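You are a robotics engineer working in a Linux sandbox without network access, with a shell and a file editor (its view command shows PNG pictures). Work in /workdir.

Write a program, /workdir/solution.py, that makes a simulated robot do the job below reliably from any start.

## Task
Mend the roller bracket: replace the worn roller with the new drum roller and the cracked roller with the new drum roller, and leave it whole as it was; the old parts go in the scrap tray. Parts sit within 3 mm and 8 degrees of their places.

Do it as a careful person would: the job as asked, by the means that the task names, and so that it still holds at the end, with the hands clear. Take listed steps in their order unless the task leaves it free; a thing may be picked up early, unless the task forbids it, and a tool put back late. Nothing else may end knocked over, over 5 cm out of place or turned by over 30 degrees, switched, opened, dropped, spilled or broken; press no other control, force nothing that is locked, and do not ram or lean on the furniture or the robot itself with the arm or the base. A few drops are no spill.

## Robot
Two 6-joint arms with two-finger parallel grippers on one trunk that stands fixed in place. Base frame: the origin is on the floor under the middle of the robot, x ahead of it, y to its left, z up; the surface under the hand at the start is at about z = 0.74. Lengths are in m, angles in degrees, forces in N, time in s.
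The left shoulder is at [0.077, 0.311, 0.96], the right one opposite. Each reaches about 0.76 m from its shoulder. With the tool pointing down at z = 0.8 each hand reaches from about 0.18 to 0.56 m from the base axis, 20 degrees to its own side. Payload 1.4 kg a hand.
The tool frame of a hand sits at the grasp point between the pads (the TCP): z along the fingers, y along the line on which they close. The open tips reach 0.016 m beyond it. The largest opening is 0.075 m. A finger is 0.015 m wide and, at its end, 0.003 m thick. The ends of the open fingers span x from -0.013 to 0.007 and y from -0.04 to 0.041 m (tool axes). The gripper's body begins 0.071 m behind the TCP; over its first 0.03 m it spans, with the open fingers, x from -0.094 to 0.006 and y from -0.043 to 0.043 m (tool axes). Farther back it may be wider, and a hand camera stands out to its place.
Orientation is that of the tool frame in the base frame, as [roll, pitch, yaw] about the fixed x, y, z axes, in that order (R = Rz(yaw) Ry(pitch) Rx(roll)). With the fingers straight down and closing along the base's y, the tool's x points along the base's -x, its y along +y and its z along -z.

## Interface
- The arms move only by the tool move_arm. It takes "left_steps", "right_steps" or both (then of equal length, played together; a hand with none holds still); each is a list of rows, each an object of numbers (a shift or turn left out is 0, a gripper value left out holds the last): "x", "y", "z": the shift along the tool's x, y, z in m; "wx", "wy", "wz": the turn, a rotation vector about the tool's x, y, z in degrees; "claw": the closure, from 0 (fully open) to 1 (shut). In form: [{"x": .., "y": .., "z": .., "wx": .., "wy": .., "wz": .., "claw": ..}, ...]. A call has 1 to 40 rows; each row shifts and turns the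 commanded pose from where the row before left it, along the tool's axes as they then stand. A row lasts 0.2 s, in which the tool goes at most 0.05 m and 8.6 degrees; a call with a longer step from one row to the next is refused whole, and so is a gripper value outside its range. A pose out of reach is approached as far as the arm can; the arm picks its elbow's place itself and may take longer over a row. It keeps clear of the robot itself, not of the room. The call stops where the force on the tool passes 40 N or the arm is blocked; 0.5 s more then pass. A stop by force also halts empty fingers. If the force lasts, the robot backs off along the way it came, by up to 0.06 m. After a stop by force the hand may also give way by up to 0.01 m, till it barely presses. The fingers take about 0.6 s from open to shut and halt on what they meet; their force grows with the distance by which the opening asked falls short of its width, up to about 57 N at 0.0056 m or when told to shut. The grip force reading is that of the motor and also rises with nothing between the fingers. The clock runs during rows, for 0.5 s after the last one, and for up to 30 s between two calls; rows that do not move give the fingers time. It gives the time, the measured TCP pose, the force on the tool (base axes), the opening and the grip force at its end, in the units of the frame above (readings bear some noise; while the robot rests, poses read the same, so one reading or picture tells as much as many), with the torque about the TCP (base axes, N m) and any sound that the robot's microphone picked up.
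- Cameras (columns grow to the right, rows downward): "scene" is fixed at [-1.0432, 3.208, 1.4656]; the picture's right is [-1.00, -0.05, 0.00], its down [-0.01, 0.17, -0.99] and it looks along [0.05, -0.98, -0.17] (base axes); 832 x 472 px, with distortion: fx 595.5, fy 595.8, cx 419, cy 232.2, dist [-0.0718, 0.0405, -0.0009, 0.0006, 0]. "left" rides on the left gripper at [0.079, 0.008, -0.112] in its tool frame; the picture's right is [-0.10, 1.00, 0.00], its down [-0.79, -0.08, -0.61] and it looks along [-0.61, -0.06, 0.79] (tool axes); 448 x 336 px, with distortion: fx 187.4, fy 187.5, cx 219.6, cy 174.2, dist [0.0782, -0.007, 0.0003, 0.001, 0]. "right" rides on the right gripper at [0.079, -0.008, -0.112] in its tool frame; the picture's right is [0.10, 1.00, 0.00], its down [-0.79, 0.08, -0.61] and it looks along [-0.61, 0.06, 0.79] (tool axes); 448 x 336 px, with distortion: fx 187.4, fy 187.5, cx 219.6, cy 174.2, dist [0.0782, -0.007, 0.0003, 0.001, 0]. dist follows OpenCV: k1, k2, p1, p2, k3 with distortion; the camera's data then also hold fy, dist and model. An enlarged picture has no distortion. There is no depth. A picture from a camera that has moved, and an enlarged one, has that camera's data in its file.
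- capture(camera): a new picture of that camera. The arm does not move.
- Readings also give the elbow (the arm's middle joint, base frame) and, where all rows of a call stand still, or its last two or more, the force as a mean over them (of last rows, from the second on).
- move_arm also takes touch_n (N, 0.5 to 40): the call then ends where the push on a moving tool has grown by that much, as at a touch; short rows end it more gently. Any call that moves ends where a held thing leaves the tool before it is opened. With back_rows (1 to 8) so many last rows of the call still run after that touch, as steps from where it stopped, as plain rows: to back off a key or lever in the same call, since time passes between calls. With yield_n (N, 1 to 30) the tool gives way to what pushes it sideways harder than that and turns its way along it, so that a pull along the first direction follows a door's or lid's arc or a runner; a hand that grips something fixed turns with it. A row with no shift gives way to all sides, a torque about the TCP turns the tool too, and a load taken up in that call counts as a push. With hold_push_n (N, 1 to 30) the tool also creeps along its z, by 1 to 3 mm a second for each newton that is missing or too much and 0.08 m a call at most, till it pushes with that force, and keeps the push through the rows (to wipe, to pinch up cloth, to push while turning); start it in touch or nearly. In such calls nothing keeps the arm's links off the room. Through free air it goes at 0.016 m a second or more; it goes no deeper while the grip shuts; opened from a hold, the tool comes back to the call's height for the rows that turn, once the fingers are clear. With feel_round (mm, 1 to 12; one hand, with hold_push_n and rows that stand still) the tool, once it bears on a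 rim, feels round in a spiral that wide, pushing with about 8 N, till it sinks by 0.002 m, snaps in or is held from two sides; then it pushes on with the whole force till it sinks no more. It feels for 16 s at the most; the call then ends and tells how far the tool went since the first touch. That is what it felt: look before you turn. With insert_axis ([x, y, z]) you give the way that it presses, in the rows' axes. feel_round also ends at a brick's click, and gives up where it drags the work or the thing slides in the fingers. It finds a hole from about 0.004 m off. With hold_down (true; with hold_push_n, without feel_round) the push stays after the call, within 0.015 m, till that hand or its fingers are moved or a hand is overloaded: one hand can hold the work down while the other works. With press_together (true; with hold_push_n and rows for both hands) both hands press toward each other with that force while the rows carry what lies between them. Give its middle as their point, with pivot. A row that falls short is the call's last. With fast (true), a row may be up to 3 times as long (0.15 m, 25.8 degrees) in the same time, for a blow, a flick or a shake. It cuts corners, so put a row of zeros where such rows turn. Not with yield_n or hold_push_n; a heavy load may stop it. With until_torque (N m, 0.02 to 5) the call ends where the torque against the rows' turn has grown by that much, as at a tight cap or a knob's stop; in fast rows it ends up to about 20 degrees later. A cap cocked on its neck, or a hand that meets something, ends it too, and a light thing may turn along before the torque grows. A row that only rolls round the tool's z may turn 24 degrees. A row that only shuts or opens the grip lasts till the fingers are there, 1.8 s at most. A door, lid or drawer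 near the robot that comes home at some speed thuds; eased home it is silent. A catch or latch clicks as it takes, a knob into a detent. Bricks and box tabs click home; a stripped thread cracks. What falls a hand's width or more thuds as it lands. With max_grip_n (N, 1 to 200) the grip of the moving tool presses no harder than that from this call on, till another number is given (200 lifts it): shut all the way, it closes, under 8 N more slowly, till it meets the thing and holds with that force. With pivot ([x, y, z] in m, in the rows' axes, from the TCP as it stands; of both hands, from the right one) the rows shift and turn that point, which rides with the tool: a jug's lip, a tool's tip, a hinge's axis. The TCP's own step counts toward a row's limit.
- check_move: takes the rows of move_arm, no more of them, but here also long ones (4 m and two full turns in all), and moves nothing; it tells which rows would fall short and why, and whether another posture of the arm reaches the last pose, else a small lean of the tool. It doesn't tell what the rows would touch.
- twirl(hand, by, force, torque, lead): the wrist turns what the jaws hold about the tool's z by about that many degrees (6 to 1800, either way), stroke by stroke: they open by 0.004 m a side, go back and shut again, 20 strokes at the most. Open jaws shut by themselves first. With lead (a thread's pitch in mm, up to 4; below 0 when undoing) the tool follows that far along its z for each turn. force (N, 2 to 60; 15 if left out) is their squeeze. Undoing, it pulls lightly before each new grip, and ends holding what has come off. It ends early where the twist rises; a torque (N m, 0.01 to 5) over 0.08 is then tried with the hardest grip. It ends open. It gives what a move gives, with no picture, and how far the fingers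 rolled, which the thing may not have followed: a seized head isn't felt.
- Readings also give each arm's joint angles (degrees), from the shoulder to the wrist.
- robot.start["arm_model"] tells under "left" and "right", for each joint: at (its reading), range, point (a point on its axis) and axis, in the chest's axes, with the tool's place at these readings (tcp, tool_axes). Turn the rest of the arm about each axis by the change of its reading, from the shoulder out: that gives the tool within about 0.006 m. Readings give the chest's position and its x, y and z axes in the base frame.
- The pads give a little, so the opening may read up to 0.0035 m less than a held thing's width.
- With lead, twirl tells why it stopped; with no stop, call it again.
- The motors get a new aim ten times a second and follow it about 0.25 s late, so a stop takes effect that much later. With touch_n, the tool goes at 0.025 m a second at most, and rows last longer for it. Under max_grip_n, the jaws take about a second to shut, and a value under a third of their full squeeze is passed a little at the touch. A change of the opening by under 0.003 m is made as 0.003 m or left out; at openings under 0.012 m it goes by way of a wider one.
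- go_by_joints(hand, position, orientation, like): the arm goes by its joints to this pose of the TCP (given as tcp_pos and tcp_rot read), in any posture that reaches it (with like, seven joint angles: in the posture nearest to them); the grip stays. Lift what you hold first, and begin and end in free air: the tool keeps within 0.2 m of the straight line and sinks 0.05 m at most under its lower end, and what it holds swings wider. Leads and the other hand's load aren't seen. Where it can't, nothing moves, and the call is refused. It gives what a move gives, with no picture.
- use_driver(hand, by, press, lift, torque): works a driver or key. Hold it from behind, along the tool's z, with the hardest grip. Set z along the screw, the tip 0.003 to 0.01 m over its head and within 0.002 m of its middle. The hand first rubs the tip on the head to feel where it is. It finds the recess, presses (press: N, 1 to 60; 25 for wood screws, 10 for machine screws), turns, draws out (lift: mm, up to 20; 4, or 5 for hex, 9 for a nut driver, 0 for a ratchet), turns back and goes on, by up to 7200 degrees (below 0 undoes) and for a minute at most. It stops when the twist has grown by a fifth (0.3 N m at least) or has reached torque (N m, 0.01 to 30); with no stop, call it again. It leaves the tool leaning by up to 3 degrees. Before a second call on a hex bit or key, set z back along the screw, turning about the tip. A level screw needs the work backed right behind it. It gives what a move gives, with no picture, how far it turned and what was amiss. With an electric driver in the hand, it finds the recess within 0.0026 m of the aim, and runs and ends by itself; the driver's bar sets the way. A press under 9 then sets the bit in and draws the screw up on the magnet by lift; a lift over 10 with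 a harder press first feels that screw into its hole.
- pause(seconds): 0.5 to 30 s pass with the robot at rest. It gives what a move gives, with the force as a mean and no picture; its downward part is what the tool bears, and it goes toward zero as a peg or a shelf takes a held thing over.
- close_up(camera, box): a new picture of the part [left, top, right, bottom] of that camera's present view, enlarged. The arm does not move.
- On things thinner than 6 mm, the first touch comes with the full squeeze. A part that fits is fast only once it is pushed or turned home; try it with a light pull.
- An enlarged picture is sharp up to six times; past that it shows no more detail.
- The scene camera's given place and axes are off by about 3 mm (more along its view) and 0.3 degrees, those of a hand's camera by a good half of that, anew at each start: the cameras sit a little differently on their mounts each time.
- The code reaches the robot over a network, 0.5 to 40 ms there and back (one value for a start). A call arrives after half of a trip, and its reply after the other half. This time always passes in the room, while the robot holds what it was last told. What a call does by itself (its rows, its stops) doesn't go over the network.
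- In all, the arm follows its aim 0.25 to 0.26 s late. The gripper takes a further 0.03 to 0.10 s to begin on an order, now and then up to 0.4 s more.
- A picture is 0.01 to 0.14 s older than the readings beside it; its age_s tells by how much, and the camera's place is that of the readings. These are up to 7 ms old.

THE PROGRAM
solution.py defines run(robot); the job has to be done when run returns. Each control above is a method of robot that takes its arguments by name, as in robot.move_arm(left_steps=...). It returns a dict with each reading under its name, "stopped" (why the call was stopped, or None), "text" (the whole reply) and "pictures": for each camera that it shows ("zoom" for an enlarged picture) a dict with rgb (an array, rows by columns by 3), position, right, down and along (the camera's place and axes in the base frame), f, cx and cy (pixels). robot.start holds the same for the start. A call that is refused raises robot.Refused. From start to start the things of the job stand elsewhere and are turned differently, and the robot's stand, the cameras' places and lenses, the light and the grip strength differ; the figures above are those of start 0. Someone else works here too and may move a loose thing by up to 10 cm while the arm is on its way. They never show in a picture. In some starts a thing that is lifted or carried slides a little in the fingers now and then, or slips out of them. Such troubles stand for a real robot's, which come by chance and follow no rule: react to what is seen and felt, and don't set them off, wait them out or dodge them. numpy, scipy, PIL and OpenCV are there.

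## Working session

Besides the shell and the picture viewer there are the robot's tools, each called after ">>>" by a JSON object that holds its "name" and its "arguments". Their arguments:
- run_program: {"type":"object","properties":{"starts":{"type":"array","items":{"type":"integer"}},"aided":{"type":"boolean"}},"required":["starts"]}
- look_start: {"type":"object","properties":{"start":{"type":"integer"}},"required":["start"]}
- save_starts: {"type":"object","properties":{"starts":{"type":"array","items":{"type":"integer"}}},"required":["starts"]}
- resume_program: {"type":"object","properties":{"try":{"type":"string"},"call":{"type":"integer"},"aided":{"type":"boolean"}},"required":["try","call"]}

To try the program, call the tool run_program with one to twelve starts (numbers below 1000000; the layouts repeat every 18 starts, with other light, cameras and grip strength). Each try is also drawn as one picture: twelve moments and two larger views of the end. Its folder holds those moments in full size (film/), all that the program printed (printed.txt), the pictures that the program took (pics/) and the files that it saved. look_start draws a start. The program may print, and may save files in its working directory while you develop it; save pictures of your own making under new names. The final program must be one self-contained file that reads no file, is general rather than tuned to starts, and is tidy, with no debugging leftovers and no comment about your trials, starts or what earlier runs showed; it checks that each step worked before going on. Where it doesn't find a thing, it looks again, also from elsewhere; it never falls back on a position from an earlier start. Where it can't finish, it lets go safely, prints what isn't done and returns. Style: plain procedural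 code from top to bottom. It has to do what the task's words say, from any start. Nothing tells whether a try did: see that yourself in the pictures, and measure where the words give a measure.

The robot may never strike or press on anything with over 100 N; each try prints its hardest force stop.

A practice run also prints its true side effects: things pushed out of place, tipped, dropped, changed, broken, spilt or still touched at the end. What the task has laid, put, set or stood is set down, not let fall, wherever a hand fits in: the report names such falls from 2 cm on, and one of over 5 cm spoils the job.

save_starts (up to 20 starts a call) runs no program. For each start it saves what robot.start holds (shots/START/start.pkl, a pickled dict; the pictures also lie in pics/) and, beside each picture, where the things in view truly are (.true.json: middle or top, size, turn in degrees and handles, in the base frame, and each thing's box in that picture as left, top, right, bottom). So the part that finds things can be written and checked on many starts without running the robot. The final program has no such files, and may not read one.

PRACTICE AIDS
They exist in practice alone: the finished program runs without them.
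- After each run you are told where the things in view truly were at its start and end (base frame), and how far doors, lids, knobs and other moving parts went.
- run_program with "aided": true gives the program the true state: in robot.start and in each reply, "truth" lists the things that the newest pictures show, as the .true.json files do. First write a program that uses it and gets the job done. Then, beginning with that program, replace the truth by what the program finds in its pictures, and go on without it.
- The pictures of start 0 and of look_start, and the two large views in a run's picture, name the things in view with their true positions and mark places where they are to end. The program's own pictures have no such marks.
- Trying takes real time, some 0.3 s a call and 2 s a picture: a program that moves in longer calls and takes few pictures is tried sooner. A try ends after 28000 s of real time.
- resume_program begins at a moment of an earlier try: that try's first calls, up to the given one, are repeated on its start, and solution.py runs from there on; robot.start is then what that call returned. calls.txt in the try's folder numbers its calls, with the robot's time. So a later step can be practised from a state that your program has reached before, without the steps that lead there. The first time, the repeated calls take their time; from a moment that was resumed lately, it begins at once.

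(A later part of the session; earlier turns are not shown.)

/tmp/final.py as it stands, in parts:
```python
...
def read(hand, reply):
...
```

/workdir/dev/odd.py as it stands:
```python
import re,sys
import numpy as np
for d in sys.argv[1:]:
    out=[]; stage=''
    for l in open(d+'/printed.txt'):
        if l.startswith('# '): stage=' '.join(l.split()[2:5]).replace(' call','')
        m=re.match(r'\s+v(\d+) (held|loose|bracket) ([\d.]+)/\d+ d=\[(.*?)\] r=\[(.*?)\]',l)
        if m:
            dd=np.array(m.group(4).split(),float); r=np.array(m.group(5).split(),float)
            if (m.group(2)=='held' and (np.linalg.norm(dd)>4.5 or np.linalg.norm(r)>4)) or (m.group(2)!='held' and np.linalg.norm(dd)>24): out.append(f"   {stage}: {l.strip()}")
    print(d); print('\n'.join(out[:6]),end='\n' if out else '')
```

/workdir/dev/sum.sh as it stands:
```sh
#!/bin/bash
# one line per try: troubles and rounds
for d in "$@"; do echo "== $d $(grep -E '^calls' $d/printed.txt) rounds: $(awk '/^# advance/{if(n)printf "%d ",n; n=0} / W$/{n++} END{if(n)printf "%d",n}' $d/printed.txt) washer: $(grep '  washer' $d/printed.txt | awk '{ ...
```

>>> {"name": "run_program", "arguments": {"starts": [84,85,86,87,88,89], "aided": true}}

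```text
start 84: the program ran to its end; ended at 776 s after 504 calls; force stops 0; side effects: none; picture: runs/035_start84/film.png
truly, at the start (base frame, m): roller bracket middle [0.39, 0.082, 0.777], turned -96.0 degrees; drum roller middle [0.451, 0.362, 0.761], turned -85.0 degrees; brass spacer middle [0.418, 0.204, 0.798], turned -96.0 degrees; idler pulley middle [0.375, 0.083, 0.778], turned -96.0 degrees; brass spacer middle [0.375, 0.083, 0.798], turned -96.0 degrees; drum roller middle [0.545, 0.37, 0.761], turned -85.0 degrees; brass spacer middle [0.392, -0.044, 0.798], turned -96.0 degrees; roller clip middle [0.422, 0.204, 0.807], turned -96.0 degrees; roller clip middle [0.378, 0.083, 0.807], turned -96.0 degrees; roller clip middle [0.395, -0.045, 0.807], turned -96.0 degrees; worn roller middle [0.418, 0.204, 0.778], turned -96.0 degrees; cracked roller middle [0.392, -0.044, 0.778], turned -96.0 degrees; scrap top [0.492, -0.241, 0.744], turned -98.0 degrees; scrap tray middle [0.492, -0.241, 0.755], turned -98.0 degrees; spares tray middle [0.498, 0.366, 0.746], turned -85.0 degrees; cone tray middle [0.385, -0.165, 0.581], turned -90.0 degrees
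truly, at the end (base frame, m): roller bracket middle [0.391, 0.081, 0.777], turned -96.0 degrees; drum roller middle [0.418, 0.204, 0.778], turned -111.0 degrees; brass spacer middle [0.418, 0.204, 0.798], turned -91.0 degrees; idler pulley middle [0.375, 0.083, 0.778], turned -95.0 degrees; brass spacer middle [0.375, 0.083, 0.798], turned -95.0 degrees; thrust washer middle [0.392, -0.044, 0.759], turned -96.0 degrees; drum roller middle [0.392, -0.045, 0.778], turned -132.0 degrees; brass spacer middle [0.392, -0.045, 0.798], turned -107.0 degrees; roller clip middle [0.422, 0.204, 0.807], turned -97.0 degrees; roller clip middle [0.379, 0.083, 0.807], turned -96.0 degrees; roller clip middle [0.395, -0.045, 0.807], turned -95.0 degrees; worn roller middle [0.532, -0.258, 0.761], turned 174.0 degrees; cracked roller middle [0.446, -0.236, 0.761], turned -109.0 degrees; scrap top [0.492, -0.241, 0.744], turned -98.0 degrees; scrap tray middle [0.492, -0.241, 0.755], turned -98.0 degrees; spares tray middle [0.498, 0.366, 0.746], turned -85.0 degrees
                                                                                                                                                                                                                                                                                                                                                                                                                                                                                                                                                                                                                                                                                                                                                                                                                                                                                                                                                                                                                                                                                                                                                                                                                                                                                                                                                                                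                                                                                                                                                                                                                                                                                                                                                                                                                                                                                                                                                                                                                                                                                                                                                                                                                                                                                                                                                                                                                                                                                                                                                                                               
calls 504 real 2154

start 85: the program ran to its end; ended at 820 s after 542 calls; force stops 0; side effects: none; picture: runs/035_start85/film.png
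truly, at the start (base frame, m): roller bracket middle [0.433, 0.086, 0.777], turned -86.0 degrees; drum roller middle [0.444, 0.342, 0.761], turned -91.0 degrees; brass spacer middle [0.439, 0.211, 0.798], turned -86.0 degrees; idler pulley middle [0.418, 0.085, 0.778], turned -86.0 degrees; brass spacer middle [0.418, 0.085, 0.798], turned -86.0 degrees; drum roller middle [0.538, 0.34, 0.761], turned -91.0 degrees; brass spacer middle [0.456, -0.038, 0.798], turned -86.0 degrees; roller clip middle [0.442, 0.212, 0.807], turned -86.0 degrees; roller clip middle [0.421, 0.085, 0.807], turned -86.0 degrees; roller clip middle [0.46, -0.038, 0.807], turned -86.0 degrees; worn roller middle [0.439, 0.211, 0.778], turned -86.0 degrees; cracked roller middle [0.456, -0.038, 0.778], turned -86.0 degrees; scrap top [0.527, -0.237, 0.744], turned -100.0 degrees; scrap tray middle [0.527, -0.237, 0.755], turned -100.0 degrees; spares tray middle [0.491, 0.341, 0.746], turned -91.0 degrees; roller bracket leaflet middle [0.725, 0.085, 0.873], turned -90.0 degrees
truly, at the end (base frame, m): roller bracket middle [0.433, 0.086, 0.777], turned -86.0 degrees; drum roller middle [0.438, 0.211, 0.778], turned -119.0 degrees; brass spacer middle [0.439, 0.212, 0.798], turned -85.0 degrees; idler pulley middle [0.417, 0.085, 0.778], turned -87.0 degrees; brass spacer middle [0.417, 0.085, 0.798], turned -87.0 degrees; drum roller middle [0.456, -0.038, 0.778], turned -138.0 degrees; brass spacer middle [0.456, -0.039, 0.798], turned -73.0 degrees; roller clip middle [0.442, 0.212, 0.807], turned -87.0 degrees; roller clip middle [0.421, 0.085, 0.807], turned -86.0 degrees; roller clip middle [0.459, -0.038, 0.807], turned -85.0 degrees; worn roller middle [0.568, -0.248, 0.761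], turned -159.0 degrees; cracked roller middle [0.489, -0.233, 0.761], turned -100.0 degrees; scrap top [0.527, -0.237, 0.744], turned -100.0 degrees; spares tray middle [0.491, 0.341, 0.746], turned -91.0 degrees; scrap tray middle [0.527, -0.237, 0.755], turned -100.0 degrees; linen board middle [0.385, 0.535, 0.579], turned -90.0 degrees
                                                                                                                                                                                                                                                                                                                                                                                                                                                                                                                                                                                                                                                                                                                                                                                                                                                                                                                                                                                                                                                                                                                                                                                                                                                                                                                                                                                                                                                                                                                                                                                                                                                                                                                                                                                                                                                                                                                                                                                                                                                                                                                                        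                                                                                                                                                                                                                                                                                                                                                                                                                                       
calls 542 real 2628

start 86: the program ran to its end; ended at 785 s after 486 calls; force stops 0; side effects: none; picture: runs/035_start86/film.png
truly, at the start (base frame, m): roller bracket middle [0.481, 0.075, 0.777], turned -88.0 degrees; drum roller middle [0.451, 0.337, 0.761], turned -89.0 degrees; brass spacer middle [0.49, 0.2, 0.798], turned -88.0 degrees; idler pulley middle [0.466, 0.074, 0.778], turned -88.0 degrees; brass spacer middle [0.466, 0.074, 0.798], turned -88.0 degrees; drum roller middle [0.545, 0.338, 0.761], turned -89.0 degrees; brass spacer middle [0.501, -0.05, 0.798], turned -88.0 degrees; roller clip middle [0.494, 0.2, 0.807], turned -88.0 degrees; roller clip middle [0.469, 0.074, 0.807], turned -88.0 degrees; roller clip middle [0.504, -0.05, 0.807], turned -88.0 degrees; worn roller middle [0.49, 0.2, 0.778], turned -88.0 degrees; cracked roller middle [0.501, -0.05, 0.778], turned -88.0 degrees; scrap top [0.577, -0.236, 0.744], turned -92.0 degrees; teal towel middle [0.493, -0.463, 0.76], its own corners [[0.414, -0.48, 0.743], [0.519, -0.387, 0.744], [0.629, -0.486, 0.743], [0.43, -0.562, 0.745]], 31% lying open; spares tray middle [0.498, 0.338, 0.746], turned -89.0 degrees; scrap tray middle [0.577, -0.236, 0.755], turned -92.0 degrees
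truly, at the end (base frame, m): roller bracket middle [0.48, 0.075, 0.777], turned -88.0 degrees; drum roller middle [0.49, 0.2, 0.778], turned -116.0 degrees; brass spacer middle [0.49, 0.2, 0.798], turned -89.0 degrees; idler pulley middle [0.465, 0.074, 0.778], turned -87.0 degrees; brass spacer middle [0.465, 0.074, 0.798], turned -87.0 degrees; thrust washer middle [0.5, -0.05, 0.759], turned -89.0 degrees; drum roller middle [0.5, -0.05, 0.778], turned -125.0 degrees; brass spacer middle [0.5, -0.05, 0.798], turned -97.0 degrees; roller clip middle [0.493, 0.2, 0.807], turned -88.0 degrees; roller clip middle [0.468, 0.074, 0.807], turned -88.0 degrees; roller clip middle [0.503, -0.05, 0.807], turned -86.0 degrees; worn roller middle [0.603, -0.235, 0.761], turned -151.0 degrees; cracked roller middle [0.523, -0.234, 0.761], turned -120.0 degrees; spares tray middle [0.498, 0.338, 0.746], turned -89.0 degrees; scrap tray middle [0.577, -0.236, 0.755], turned -92.0 degrees
                                                                                                                                                                                                                                                                                                                                                                                                                                                                                                                                                                                                                                                                                                                                                                                                                                                                                                                                                                                                                                                                                                                                                                                                                                                                                                                                                                                                                                                           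                                                                                                                                                                                                                                                                                                                                                                                                                                                                                                                                                                                                                                                                                                                                                                                                                                                                                                                                                                                                                                                                                                                    
calls 486 real 2107

start 87: the program ran to its end; ended at 781 s after 494 calls; force stops 0; side effects: none; picture: runs/035_start87/film.png
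truly, at the start (base frame, m): roller bracket middle [0.413, 0.017, 0.777], turned -85.0 degrees; drum roller middle [0.448, 0.305, 0.761], turned -90.0 degrees; brass spacer middle [0.418, 0.143, 0.798], turned -85.0 degrees; idler pulley middle [0.398, 0.016, 0.778], turned -85.0 degrees; brass spacer middle [0.398, 0.016, 0.798], turned -85.0 degrees; drum roller middle [0.542, 0.305, 0.761], turned -90.0 degrees; roller clip middle [0.421, 0.143, 0.807], turned -85.0 degrees; roller clip middle [0.401, 0.016, 0.807], turned -85.0 degrees; roller clip middle [0.441, -0.106, 0.807], turned -85.0 degrees; worn roller middle [0.418, 0.143, 0.778], turned -85.0 degrees; cracked roller middle [0.438, -0.106, 0.778], turned -85.0 degrees; scrap top [0.495, -0.25, 0.744], turned -90.0 degrees; scrap tray middle [0.495, -0.25, 0.755], turned -90.0 degrees; spares tray middle [0.495, 0.305, 0.746], turned -90.0 degrees; teal towel middle [0.493, -0.513, 0.76], its own corners [[0.414, -0.53, 0.743], [0.518, -0.437, 0.744], [0.629, -0.537, 0.743], [0.43, -0.612, 0.745]], 31% lying open; roller bracket leaflet middle [0.73, -0.043, 0.873], turned -86.0 degrees
truly, at the end (base frame, m): roller bracket middle [0.412, 0.017, 0.777], turned -85.0 degrees; drum roller middle [0.415, 0.142, 0.778], turned -106.0 degrees; brass spacer middle [0.415, 0.143, 0.798], turned -87.0 degrees; idler pulley middle [0.396, 0.016, 0.778], turned -85.0 degrees; brass spacer middle [0.396, 0.015, 0.798], turned -85.0 degrees; thrust washer middle [0.438, -0.106, 0.759], turned -84.0 degrees; drum roller middle [0.438, -0.107, 0.778], turned -126.0 degrees; brass spacer middle [0.437, -0.107, 0.798], turned -83.0 degrees; roller clip middle [0.418, 0.143, 0.807], turned -86.0 degrees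; roller clip middle [0.4, 0.016, 0.807], turned -85.0 degrees; roller clip middle [0.441, -0.106, 0.807], turned -84.0 degrees; worn roller middle [0.534, -0.249, 0.761], turned -138.0 degrees; cracked roller middle [0.446, -0.248, 0.761], turned -100.0 degrees; scrap top [0.495, -0.25, 0.744], turned -90.0 degrees; scrap tray middle [0.495, -0.25, 0.755], turned -90.0 degrees; spares tray middle [0.495, 0.305, 0.746], turned -90.0 degrees
                                                                                                                                                                                                                                                                                                                                                                                                                                                                                                                                                                                                                                                                                                                                                                                                                                                                                                                                                                                                                                                                                                                                                                                                                                                                                                                                                                                                                                                                                                                                                                                                                                                                                                                                                                                                                                                                                                                                                                                                                                   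                                                                                                                                                                                                                                                                                                                                                                                                                                                                                                                                            
calls 494 real 2228

start 88: the program ran to its end; ended at 759 s after 506 calls; force stops 0; side effects: none; picture: runs/035_start88/film.png
truly, at the start (base frame, m): roller bracket middle [0.425, 0.095, 0.777], turned -68.0 degrees; drum roller middle [0.444, 0.361, 0.761], turned -93.0 degrees; brass spacer middle [0.392, 0.216, 0.798], turned -68.0 degrees; idler pulley middle [0.411, 0.089, 0.778], turned -68.0 degrees; brass spacer middle [0.411, 0.089, 0.798], turned -68.0 degrees; drum roller middle [0.538, 0.356, 0.761], turned -93.0 degrees; brass spacer middle [0.485, -0.016, 0.798], turned -68.0 degrees; roller clip middle [0.396, 0.218, 0.807], turned -68.0 degrees; roller clip middle [0.414, 0.091, 0.807], turned -68.0 degrees; roller clip middle [0.489, -0.014, 0.807], turned -68.0 degrees; worn roller middle [0.392, 0.216, 0.778], turned -68.0 degrees; cracked roller middle [0.485, -0.016, 0.778], turned -68.0 degrees; scrap top [0.495, -0.2, 0.744], turned -90.0 degrees; scrap tray middle [0.495, -0.2, 0.755], turned -90.0 degrees; spares tray middle [0.491, 0.359, 0.746], turned -93.0 degrees
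truly, at the end (base frame, m): roller bracket middle [0.424, 0.094, 0.777], turned -68.0 degrees; drum roller middle [0.392, 0.215, 0.778], turned -111.0 degrees; brass spacer middle [0.392, 0.216, 0.798], turned -68.0 degrees; idler pulley middle [0.41, 0.089, 0.778], turned -68.0 degrees; brass spacer middle [0.41, 0.089, 0.798], turned -68.0 degrees; thrust washer middle [0.484, -0.017, 0.759], turned -71.0 degrees; drum roller middle [0.484, -0.017, 0.778], turned -120.0 degrees; brass spacer middle [0.484, -0.017, 0.798], turned -60.0 degrees; roller clip middle [0.395, 0.217, 0.807], turned -69.0 degrees; roller clip middle [0.413, 0.09, 0.807], turned -68.0 degrees; roller clip middle [0.487, -0.015, 0.807], turned -68.0 degrees; worn roller middle [0.537, -0.202, 0.761], turned -141.0 degrees; cracked roller middle [0.451, -0.201, 0.761], turned -80.0 degrees; scrap top [0.495, -0.2, 0.744], turned -90.0 degrees; scrap tray middle [0.495, -0.2, 0.755], turned -90.0 degrees; spares tray middle [0.491, 0.358, 0.746], turned -93.0 degrees
                                                                                                                                                                                                                                                                                                                                                                                                                                                                                                                                                                                                                                                                                                                                                                                                                                                                                                                                                                                                                                                                                                                                                                                                                                                                                                                                                                                        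                                                                                                                                                                                                                                                                                                                                                                                                                                                                                                                                                                                                                                                                                                                                                                                                                                                                                                                                                                                                                                                                                                                                                                                       
calls 506 real 2119

start 89: the program ran to its end; ended at 818 s after 533 calls; force stops 0; side effects: none; picture: runs/035_start89/film.png
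truly, at the start (base frame, m): roller bracket middle [0.447, 0.079, 0.777], turned -116.0 degrees; drum roller middle [0.454, 0.345, 0.761], turned -86.0 degrees; brass spacer middle [0.515, 0.185, 0.798], turned -116.0 degrees; idler pulley middle [0.433, 0.086, 0.778], turned -116.0 degrees; brass spacer middle [0.433, 0.086, 0.798], turned -116.0 degrees; drum roller middle [0.548, 0.352, 0.761], turned -86.0 degrees; brass spacer middle [0.405, -0.039, 0.798], turned -116.0 degrees; roller clip middle [0.518, 0.183, 0.807], turned -116.0 degrees; roller clip middle [0.436, 0.084, 0.807], turned -116.0 degrees; roller clip middle [0.408, -0.041, 0.807], turned -116.0 degrees; worn roller middle [0.515, 0.185, 0.778], turned -116.0 degrees; cracked roller middle [0.405, -0.039, 0.778], turned -116.0 degrees; scrap top [0.493, -0.236, 0.744], turned -87.0 degrees; scrap tray middle [0.493, -0.236, 0.755], turned -87.0 degrees; blue thread cone middle [0.295, -0.121, 0.627], turned -90.0 degrees; spares tray middle [0.501, 0.349, 0.746], turned -86.0 degrees
truly, at the end (base frame, m): roller bracket middle [0.448, 0.079, 0.777], turned -116.0 degrees; drum roller middle [0.516, 0.185, 0.778], turned -114.0 degrees; brass spacer middle [0.516, 0.184, 0.798], turned -105.0 degrees; idler pulley middle [0.434, 0.085, 0.778], turned -116.0 degrees; brass spacer middle [0.434, 0.086, 0.798], turned -116.0 degrees; thrust washer middle [0.406, -0.04, 0.759], turned -119.0 degrees; drum roller middle [0.406, -0.04, 0.778], turned -124.0 degrees; brass spacer middle [0.406, -0.04, 0.798], turned -126.0 degrees; roller clip middle [0.519, 0.183, 0.807], turned -115.0 degrees; roller clip middle [0.437, 0.084, 0.807], turned -116.0 degrees; roller clip middle [0.409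, -0.041, 0.807], turned -117.0 degrees; worn roller middle [0.528, -0.236, 0.761], turned -174.0 degrees; cracked roller middle [0.441, -0.237, 0.761], turned -99.0 degrees; scrap top [0.493, -0.236, 0.744], turned -87.0 degrees; scrap tray middle [0.493, -0.236, 0.755], turned -87.0 degrees; spares tray middle [0.501, 0.348, 0.746], turned -86.0 degrees
                                                                                                                                                                                                                                                                                                                                                                                                                                                                                                                                                                                                                                                                                                                                                                                                                                                                                                                                                                                                                                                                                                                                                                                                                                                                                                                                                                                                                                                                                                                                                                                                                                                                                                                                                                                                                                                                                                                                                                                                                                                                                                                          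                                                                                                                                                                                                                                                                                                                                                                                                                                                     
calls 533 real 2530
```

```bash
cd /workdir; for d in runs/035_*; do N=0 dev/sum.sh $d; grep -E "^MOVE|Trying|Not " $d/printed.txt | cut -c1-100; done; python3 dev/odd.py runs/035_* | grep -v bracket
```

```text
== runs/035_start84 calls 504 real 2154 rounds: 1 1 1 1 1 1 washer: F T F T  relay: 1
MOVE bracket [ 23.3 -24.7   0. ] 9 grasp
MOVE tray [24.  30.3  0. ] 11 scrap
MOVE bracket [-20.5  61.4   0. ] -6 fit_on
Trying again: the bracket is not where it was.
MOVE bracket [-11.3  72.2   0. ] -10 grasp
Trying again: the idler pulley is not where it was.
MOVE bracket [-21.8  48.1   0. ] -2 grasp
Trying again: the idler pulley is not where it was.
== runs/035_start85 calls 542 real 2628 rounds: 1 1 6 3 2 3 washer: F T F T  relay: 1
MOVE bracket [10.2 38.   0. ] -1 grasp
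Trying again: the spacer is not where it was.
== runs/035_start86 calls 486 real 2107 rounds: 2 1 2 1 2 1 washer: F T F T  relay: 1
MOVE bracket [ 30.7 -67.5   0. ] -1 grasp
Trying again: the idler pulley is not where it was.
Trying again: the right arm did not get there: row 23 (row 23: the arm would meet the other arm; sho
MOVE bracket [36.4 10.6  0. ] -7 grasp
Trying again: the spacer is not where it was.
MOVE bracket [ 27.8 -32.3   0. ] 7 fit_on
MOVE bracket [  2.9 -50.4   0. ] 5 grasp
Trying again: the cracked roller is not where it was.
MOVE bracket [-36.5 -49.1   0. ] -1 fit_on
== runs/035_start87 calls 494 real 2228 rounds: 2 1 1 2 1 1 washer: F F T F T  relay: 0
MOVE bracket [-25.9 -41.4   0. ] 2 grasp
Trying again: the idler pulley is not where it was.
Trying again: the right arm did not get there: row 3 (row 3: the arm would meet the other arm; short
MOVE tray [29.8 93.2  0. ] 1 scrap
MOVE bracket [42.4 44.3  0. ] 6 grasp
Trying again: the spacer is not where it was.
MOVE tray [45.1 15.7  0. ] -5 scrap
MOVE bracket [ 46.1 -88.6   0. ] 10 fit_on
Trying again: the bracket is not where it was.
== runs/035_start88 calls 506 real 2119 rounds: 2 1 1 3 1 1 washer: F T F T  relay: 1
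MOVE bracket [-25.6 -18.4   0. ] 5 grasp
MOVE bracket [22.  41.3  0. ] 0 fit_on
MOVE bracket [ 33.6 -41.3   0. ] -3 grasp
Trying again: the idler pulley is not where it was.
MOVE bracket [-33.4 -12.    0. ] 7 grasp
MOVE tray [18.  26.4  0. ] -5 scrap
== runs/035_start89 calls 533 real 2530 rounds: 2 1 1 7 2 1 2 washer: F T F T  relay: 1
MOVE tray [ 22.5 -28.4   0. ] -6 scrap
MOVE bracket [ 12.9 -29.    0. ] 10 fit_on
MOVE bracket [ 54.1 -19.5   0. ] 7 fit_on
Trying again: the bracket is not where it was.
MOVE bracket [-11.1  64.1   0. ] -4 fit_on
MOVE bracket [-70.7  16.6   0. ] -4 grasp
Trying again: the idler pulley is not where it was.
Trying again: the new roller did not go down the shaft.
runs/035_start84
runs/035_start85
   worn roller tray: v115 loose 0.74/214 d=[-10.3  23.2  -7.2] r=[-0.5 -0.1  0. ]
   spacer 1: v423 loose 0.12/106 d=[28.6  1.5 -2. ] r=[-0.1 -0.   0. ]
runs/035_start86
runs/035_start87
runs/035_start88
runs/035_start89
   worn roller tray: v124 held 0.66/173 d=[ 0.9  0.6 -4.5] r=[ 0.3  0.1 -0. ]
```

```bash
cd /workdir && cat src/s[1-9]*.py > /tmp/final.py && python3 - <<'E'
import ast,re,builtins
s=open('/tmp/final.py').read(); t=ast.parse(s)
top=[n.name for n in t.body if isinstance(n,(ast.FunctionDef,ast.ClassDef))]+[x.id for n in t.body if isinstance(n,ast.Assign) for x in n.targets]
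imps=[a.asname or a.name for n in t.body if isinstance(n,(ast.Import,ast.ImportFrom)) for a in n.names]
loads=[n.id for n in ast.walk(t) if isinstance(n,ast.Name) and isinstance(n.ctx,ast.Load)]
print('unused top',[n for n in top+imps if n not in loads]); print('dups',{n for n in top if top.count(n)>1})
for f in [n for n in t.body if isinstance(n,ast.FunctionDef)]:
    L={n.id for n in ast.walk(f) if isinstance(n,ast.Name) and isinstance(n.ctx,ast.Load)}
    St={n.id for n in ast.walk(f) if isinstance(n,ast.Name) and isinstance(n.ctx,ast.Store)}|{n.arg for n in ast.walk(f) if isinstance(n,ast.arg)}|{n.name for n in ast.walk(f) if isinstance(n,(ast.FunctionDef,ast.ExceptHandler)) and n is not f and n.name}
    u=St-L-{'_'}; un=L-St-set(top)-set(imps)-set(dir(builtins))
    if u or un: print(f.name,'unused',u,'undefined',un)
print('lines',s.count('\n'),'long',[(i+1,len(l)) for i,l in enumerate(s.split('\n')) if len(l)>120])
print([l for l in s.split('\n') if re.search(r'open\(|pickle|truth|imwrite|sleep|start \d|trial|earlier',l)])
E
```

```text
unused top ['wrapped', 'run']
dups set()
lines 1755 long [(677, 123), (991, 121), (1078, 122), (1152, 123)]
[]
```

```bash
cd /workdir && for s in 86 87; do grep -B16 -A10 "Trying again: the right arm" runs/035_start$s/printed.txt | cut -c1-150; echo; done
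```

```text
  24 r glide [498.    4.5 849. ] e=[1.2 1.5 0.1] r=0.2 F=[-6.3 -3.8  0.1]
    v25 bracket 0.20/767 d=[-26.   26.3   0. ] r=[-1.8 -2.  -1. ]
Trying again: the idler pulley is not where it was.
# recover clip False call 25 real 117 cpu 29
  26 l jaws 95 -> 75.0 moved=[-0.4  0.4  0.1]
  28 r jaws 88 -> 75.0 moved=[-0.1 -0.2  0.5]
  30 r glide [ 280. -470.  970.] e=[-1.3 -1.3  1.5] r=0.3 F=[-4.   3.4 -2.9]
  31 l glide [425.7 133.3 940. ] e=[-0.6 -1.2 -0.5] r=0.2 F=[-7.6  4.7 -3.6]
    v32 search_bracket 0.62/842 d=[ 3.7  1.6 -0.5] r=[ 0.3 -0.3  0.5]
    v33 bracket 0.72/420 d=[ 1.9 -0.4  0.6] r=[-0.3 -0.8 -0.3]
    v33 onshaft 0.78 d=[-0.5 -0.   0.7] r=[-0.1 -0.   0.1]
# advance clip aside call 33 real 145 cpu 35
  route left  lean 20
  34 r jaws 68 -> 68.0 moved=[0.7 0.4 0.3]
    !! SHORT CALL 35 25 5.2 None ['stopped', 'text', 'time', 'right hand out of reach, approached as far as the arm can', "right joints allow a turn a
    !! 35 ['right hand out of reach, approached as far as the arm can: row 23 (row 23: the arm would meet the other arm; short by 0.005 m and 1.0 degr
Trying again: the right arm did not get there: row 23 (row 23: the arm would meet the other arm; short by 0.005 m and 1.0 degrees).
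# recover clip True call 36 real 157 cpu 36
  37 l jaws 95 -> 75.0 moved=[0.7 1.5 0.6]
  39 l glide [280. 470. 970.] e=[1.6 1.4 0.7] r=0.8 F=[-3.3 -3.3 -2.6]
  40 r jaws 88 -> 75.0 moved=[ 0.7 -0.3  0.1]
  42 r glide [ 280. -470.  970.] e=[-0.5 -3.4  0.1] r=0.4 F=[-3.8  3.2 -2.6]
  43 l glide [392.2 200.7 940. ] e=[-1.3 -0.5  1.7] r=0.9 F=[-6.8  3.1 -2.6]
    v44 search_bracket 0.58/908 d=[ 0.8 -1.6 -1.6] r=[-0.2  1.4  0.4]
    v45 bracket 0.71/419 d=[ 1.  -0.3  0.3] r=[ 0.4 -0.9 -0.2]
    v45 onshaft 0.81 d=[-0.3  0.1  0.3] r=[0.2 0.1 0.4]
# advance clip aside call 45 real 187 cpu 41

    v25 bracket 0.21/585 d=[23.8  7.7  4.1] r=[-1.6  2.4  2.7]
Trying again: the idler pulley is not where it was.
# recover clip False call 25 real 135 cpu 30
  26 l jaws 95 -> 74.9 moved=[-0.6  0.7  0.1]
  28 r jaws 88 -> 74.9 moved=[-0.2  0.   0.4]
  30 r glide [ 280. -470.  970.] e=[-1.5 -0.5  1.4] r=0.3 F=[-4.8  3.7 -4. ]
  31 l glide [390.9 105.8 940. ] e=[-3.5 -1.7  0.3] r=0.5 F=[-7.7  4.3 -3.2]
    v32 search_bracket 0.54/1021 d=[ 3.5 -1.7 -1.3] r=[ 0.  -0.2 -2.4]
    v33 bracket 0.66/454 d=[ 0.2  0.7 -0.1] r=[ 0.4 -0.1 -0.1]
    v33 onshaft 0.78 d=[-0.7  0.2  1.6] r=[0.3 0.1 0.6]
# advance clip aside call 33 real 162 cpu 35
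  route left  lean 20
  34 r jaws 68 -> 68.1 moved=[0.9 0.5 0.3]
  35 r glide [395.7  13.2 849. ] e=[-2.7 -9.3 -1.2] r=1.8 F=[-5.8 -8.2  1.3]
    v36 bracket 0.69/523 d=[-1.9 11.   4.6] r=[0.4 0.7 1.6]
    !! 37 ['right hand out of reach, approached as far as the arm can: row 3 (row 3: the arm would meet the other arm; short by 0.004 m and 0.0 degree
Trying again: the right arm did not get there: row 3 (row 3: the arm would meet the other arm; short by 0.004 m and 0.0 degrees).
# recover clip True call 38 real 179 cpu 38
  39 l jaws 95 -> 74.9 moved=[1.  2.  0.2]
  41 l glide [280. 470. 970.] e=[-1.7 -0.6 -1. ] r=0.5 F=[-5.2 -3.4 -3.5]
  42 r jaws 88 -> 74.9 moved=[0.1 0.  0.2]
  43 r glide [394.1   9.1 844.4] e=[ 1.1  0.4 -0. ] r=0.0 F=[-0.5 -0.8 -4.1]
  45 r glide [ 280. -470.  970.] e=[ 0.2 -0.3  0.3] r=0.2 F=[-2.1  4.6 -3.1]
  46 l glide [415.1 153.1 940. ] e=[-2.3 -1.   0.1] r=0.6 F=[-7.2  3.6 -2.8]
    v47 search_bracket 0.53/1161 d=[ 2.2  0.7 -0.5] r=[-0.6 -0.5 -1.3]
    v48 bracket 0.68/459 d=[ 0.5  0.7 -0.3] r=[ 0.6  0.2 -0. ]
    v48 onshaft 0.79 d=[-0.6  0.4  1.7] r=[-0.4  0.2 -0.3]
```

```bash
cd /workdir && grep -B62 "did not go down" runs/035_start89/printed.txt | grep -E "offset|PUSH|held|settle" | cut -c1-170; echo; grep -A75 "advance new roller 1" runs/034_start75/printed.txt | grep -E "offset|PUSH|settle"| cut -c1-150; echo; grep -A75 "advance clip 0" runs/035_start85/printed.txt | grep -E "offset|PUSH|settle"| cut -c1-150
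```

```text
    v363 held 0.73/176 d=[-0.  -0.8  0.2] r=[-0.1  0.1  0. ]
    v366 held 0.70/174 d=[ 0.5 -0.1  0.1] r=[-0.3  0.1 -0. ]
    offset [-5.9 -4.3 75.8] axis [-4.7 -5.4 74.9] tip [ 24.8 -31.4  53. ] true [([0.397, -0.042, 0.856], 2)] 
    v369 held 0.70/176 d=[-0.1  0.1 -0.2] r=[-0.1  0.1  0. ]
    offset [-3.7 -2.2 60. ] axis [-2.7 -3.1 59.1] tip [ 4.9 -9.5 53. ] true [([0.399, -0.04, 0.839], 0)] 
  378 l settle 8 [-3.7 -2.2  2. ] -> [-0.3 -0.5 -0.2] r=[-0.1  0.1  0.4] False
    v382 held 0.73/177 d=[ 0.1  0.2 -0. ] r=[-0.1  0.   0. ]
    offset [-0.1  2.8 51.9] axis [ 1.4  1.6 50.7] tip [-1.5  4.  53. ] true [([0.403, -0.035, 0.831], 1)] W
  384 l PUSH [407.2 -34.9 819.6] e=[ 8.  -8.7  4.2] r=3.1 F=[-1.8  1.2 -0.2]
    v388 held 0.70/177 d=[ 0.8 -0.8 -1. ] r=[-0.   0.3 -0. ]
    offset [ 5.3 -7.1 52. ] axis [-1.3 -1.5 56.9] tip [ 3.9 -5.9 53. ] true [([0.408, -0.044, 0.831], 2)] W
  390 l PUSH [408.3 -34.1 819.5] e=[-5.5  9.8 -4.7] r=2.7 F=[-2.9  2.2  5.5]
    v394 held 0.74/175 d=[ 1.9 -1.6 -1.1] r=[-0.4 -0.2 -0. ]
    offset [-3.3 12.8 46.4] axis [ 4.9  6.1 39.4] tip [-11.2  19.1  53. ] true [([0.4, -0.026, 0.824], 2)] W
  396 l PUSH [398.6 -26.7 813.6] e=[2.9 2.3 1.2] r=1.4 F=[-0.4  1.9  7. ]
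    v400 held 0.72/177 d=[-8.   6.9  6.5] r=[-0.3 -0.3 -0. ]
    offset [-4.2 13.1 46.3] axis [ 4.8  5.8 39.2] tip [-12.5  20.   53. ] true [([0.4, -0.026, 0.824], 1)] W
  402 l PUSH [397.1 -28.6 814.1] e=[3.5 3.8 0.8] r=1.5 F=[-4.4  6.1  7.1]
    v406 held 0.70/177 d=[-9.1  7.4  7. ] r=[-0.4 -0.4 -0. ]
    offset [-4.  12.9 46.2] axis [ 4.8  5.8 39.3] tip [-12.4  19.9  53. ] true [([0.4, -0.026, 0.824], 1)] W
  408 l PUSH [397.2 -28.7 814.1] e=[3.3 4.3 0.7] r=1.4 F=[-3.1  4.1 10.6]
    v412 held 0.71/177 d=[-8.7  7.1  6.8] r=[-0.4 -0.4 -0. ]
    offset [-4.2 12.6 46.4] axis [ 4.5  5.6 39.5] tip [-12.4  19.3  53. ] true [([0.4, -0.026, 0.824], 1)] W
  414 l PUSH [397.8 -27.9 814.3] e=[3.  3.9 0.5] r=1.3 F=[-0.4  1.2 10.8]
    v418 held 0.71/176 d=[-9.2  6.9  7. ] r=[-0.4 -0.3 -0. ]
    offset [-4.2 12.9 46.6] axis [ 4.6  5.7 39.6] tip [-12.3  19.5  53. ] true [([0.399, -0.026, 0.824], 2)] W

  316 l settle 1 [-1.5 -1.6 -0.9] -> [ 0.1 -1.1  0.4] r=[0.1 0.1 0.3] True
  319 l settle 1 [-0.9 -1.6 -1.4] -> [-0.4 -1.   0.2] r=[ 0.1 -0.1 -0. ] True
    offset [-7.7 -0.1 81.3] axis [-1.3 -2.9 78.7] tip [ 61.3 -30.1  53. ] true [] 
    offset [-3.   1.1 54.1] axis [-0.1 -0.2 52.8] tip [-0.6  0.  53. ] true [] 
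  333 l settle 4 [-3.   1.1 -3.9] -> [-0.7 -0.1 -1.3] r=[-0.  -0.   0.3] True
    offset [ 1.1 -1.1 15.3] axis [-0.2 -0.5 15.8] tip [-86.4  40.3  53. ] true [] W
  345 l PUSH [479.9 -72.1 781.6] e=[-0.2 -0.9  1.6] r=0.2 F=[-0.8  0.3  1.8]
    offset [ 1.3 -1.1 14.7] axis [-0.2 -0.4 15.3] tip [-86.8  41.4  53. ] true [] W
  351 l PUSH [480.2 -72.3 781. ] e=[-0.6 -1.5  1.3] r=0.5 F=[-1.7  0.1  0.4]
    offset [ 1.5 -1.4 14. ] axis [-0.3 -0.5 14.8] tip [-87.7  41.8  53. ] true [] W
  357 l PUSH [480.  -72.3 780.4] e=[-0.5 -1.1  0.4] r=0.4 F=[-1.2  1.6  1.8]
    offset [ 1.3 -1.3 12.8] axis [-0.3 -0.5 13.5] tip [-91.3  44.   53. ] true [] W
  363 l PUSH [480.2 -72.3 779.1] e=[-1.3 -1.5 -0.6] r=0.5 F=[-0.7  2.   5.1]
    offset [ 1.5 -0.8 11.4] axis [-0. -0. 12.] tip [-93.9  46.5  53. ] true [] W
  369 l PUSH [479.9 -72.9 777.8] e=[-2.9 -2.2 -9.9] r=1.1 F=[1.1 0.5 5.9]
    offset [ 0.6 -0.4  0.5] axis [-0.  -0.1  0.8] tip [-122.4   59.8   53. ] true [] W

  212 l settle 1 [-1.7  0.4 -0.2] -> [-1.1  0.2  0.3] r=[ 0.1  0.3 -0.2] True
    offset [ 0.6  3.9 38.5] axis [ 1.8  3.2 37.4] tip [ 30.9 -12.9  11. ] true [([0.442, 0.216, 0.846], 1)] 
    offset [-0.1 -0.1 16.1] axis [-0.1 -0.1 16. ] tip [ 5.9 -3.6 11. ] true [([0.441, 0.212, 0.824], 2)] 
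  230 l settle 8 [-0.1 -0.1  0.1] -> [-0.5  1.6 -1. ] r=[ 0.  -0.8 -0.2] False
    offset [ 1.7 -0.7  8.1] axis [0.1 0.2 9.5] tip [-1.5  1.1 11. ] true [([0.443, 0.211, 0.816], 0)] W
  236 l PUSH [440.  209.1 810.7] e=[-1.6 -1.2  2.2] r=0.6 F=[-6.1  2.6  6.6]
    offset [-1.5  0.8 11.4] axis [-0.  -0.1 10.1] tip [-1.   0.5 11. ] true [([0.443, 0.211, 0.816], 1)] W
  242 l PUSH [439.4 209.2 811.2] e=[-1.  -1.8  1.9] r=0.4 F=[-2.7  2.3  5. ]
    offset [-1.2  0.4 10.9] axis [-0.1 -0.2 10. ] tip [-1.3  0.5 11. ] true [([0.443, 0.211, 0.816], 1)] W
  248 l PUSH [439.7 209.4 810.8] e=[-1.3 -2.3  2.2] r=0.8 F=[-7.4  3.6  8.9]
    offset [-1.1  0.4 11.1] axis [-0.1 -0.2 10.3] tip [-0.9  0.3 11. ] true [([0.443, 0.211, 0.816], 1)] W
  254 l PUSH [439.6 208.9 811.3] e=[-1.2 -1.4  0.4] r=0.6 F=[-4.9  4.  12.1]
    offset [-1.2  0.5 11. ] axis [-0.1 -0.2 10. ] tip [-1.2  0.5 11. ] true [([0.443, 0.211, 0.816], 1)] W
  260 l PUSH [439.8 208.7 811. ] e=[-2.4 -0.8 -6.6] r=1.0 F=[-4.2  3.7  5.1]
    offset [-1.1  0.9  2.9] axis [0.1 0.2 1.8] tip [-10.8   6.5  11. ] true [([0.443, 0.211, 0.808], 1)] W
```

```bash
cd /workdir && cat > dev/t_rounds.py <<'E'
import re,glob,collections,numpy as np,sys
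n=np.linalg.norm
C=collections.defaultdict(collections.Counter); E=collections.defaultdict(list)
for d in sorted(glob.glob('runs/'+(sys.argv[1] if sys.argv[1:] else '03[2-9]')+'_*')):
    blocks=re.split(r'\n(?=# )',open(d+'/printed.txt').read())
    for b in blocks:
        W=[[np.array(x.split(),float) for x in m] for m in re.findall(r'offset \[(.*?)\] axis \[(.*?)\] tip \[(.*?)\].* W\n',b)]
        if not W: continue
        kind=b.split(' call')[0].split()[-2]; bad='Trying' in b
        C[kind][len(W) if not bad else 'bad']+=1
        if not bad: E[kind]+=[(round(n(o-a),1),round(n(a[:2]),1),round(n(o[:2]),1)) for o,a,t in W]
        if bad or len(W)>=5: print(d[5:],kind,'BAD' if bad else '',' '.join(f"{a[2]:.1f}/{n(o[:2]):.1f}" for o,a,t in W))
for k in C: print(k,dict(sorted(C[k].items(),key=str)),np.sort(np.array(E[k]),0)[-3:].T.tolist())
E
python3 dev/t_rounds.py; grep -h -B1 "heard: pop" runs/03[2-5]_*/printed.txt | grep -c bear; for d in runs/03[45]_*; do awk '/^# advance clip/{n=0;w=$4} / bear /{n++} /heard: pop/{printf "P%d ",10+4*(n-1)} /heard: snap/{printf "S%d ",6+4*n}' $d/printed.txt; echo -n "| "; done
```

```text
032_start51 roller BAD 40.6/1.7
033_start61 clip  12.4/3.1 15.8/9.9 9.5/1.8 8.7/2.8 1.5/4.4
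034_start74 clip  10.2/2.1 9.8/1.4 10.4/1.4 9.8/1.2 9.0/1.6 0.0/3.1
034_start75 roller  15.8/1.6 15.3/1.7 14.8/2.1 13.5/1.8 12.0/1.7 0.8/0.7
035_start85 clip  9.5/1.8 10.1/1.7 10.0/1.3 10.3/1.2 10.0/1.3 1.8/1.4
035_start89 roller BAD 50.7/2.8 56.9/8.9 39.4/13.2 39.2/13.8 39.3/13.5 39.5/13.3 39.6/13.6
roller {'bad': 2, 1: 36, 2: 18, 3: 6, 4: 1, 6: 1} [[2.5, 2.5, 3.3], [1.1, 1.1, 1.2], [2.4, 2.4, 3.0]]
spacer {1: 52, 2: 5, 3: 2} [[2.2, 2.3, 2.4], [0.6, 1.0, 1.3], [1.8, 1.8, 2.1]]
clip {1: 37, 2: 17, 3: 1, 4: 3, 5: 1, 6: 2} [[5.0, 6.0, 9.4], [1.3, 2.6, 5.2], [4.4, 4.7, 9.9]]
66
P34 S30 P26 S22 | P30 S22 P26 S22 | P26 S6 P22 S26 | P30 S26 P26 S26 | P30 S22 P18 S22 | P22 S18 P30 S26 | P34 S26 P26 S26 | P30 S22 P30 S22 | P26 S22 P30 S26 | P30 S26 P22 S22 | P22 S22 P30 S26 | P26 S26 P26 S26 | P30 S26 P26 S26 | P30 S22 P34 S26 | P26 S22 P22 S22 | P34 S26 P30 S26 | P30 S22 P30 S26 | P30 S22 P34 S26 | 
```

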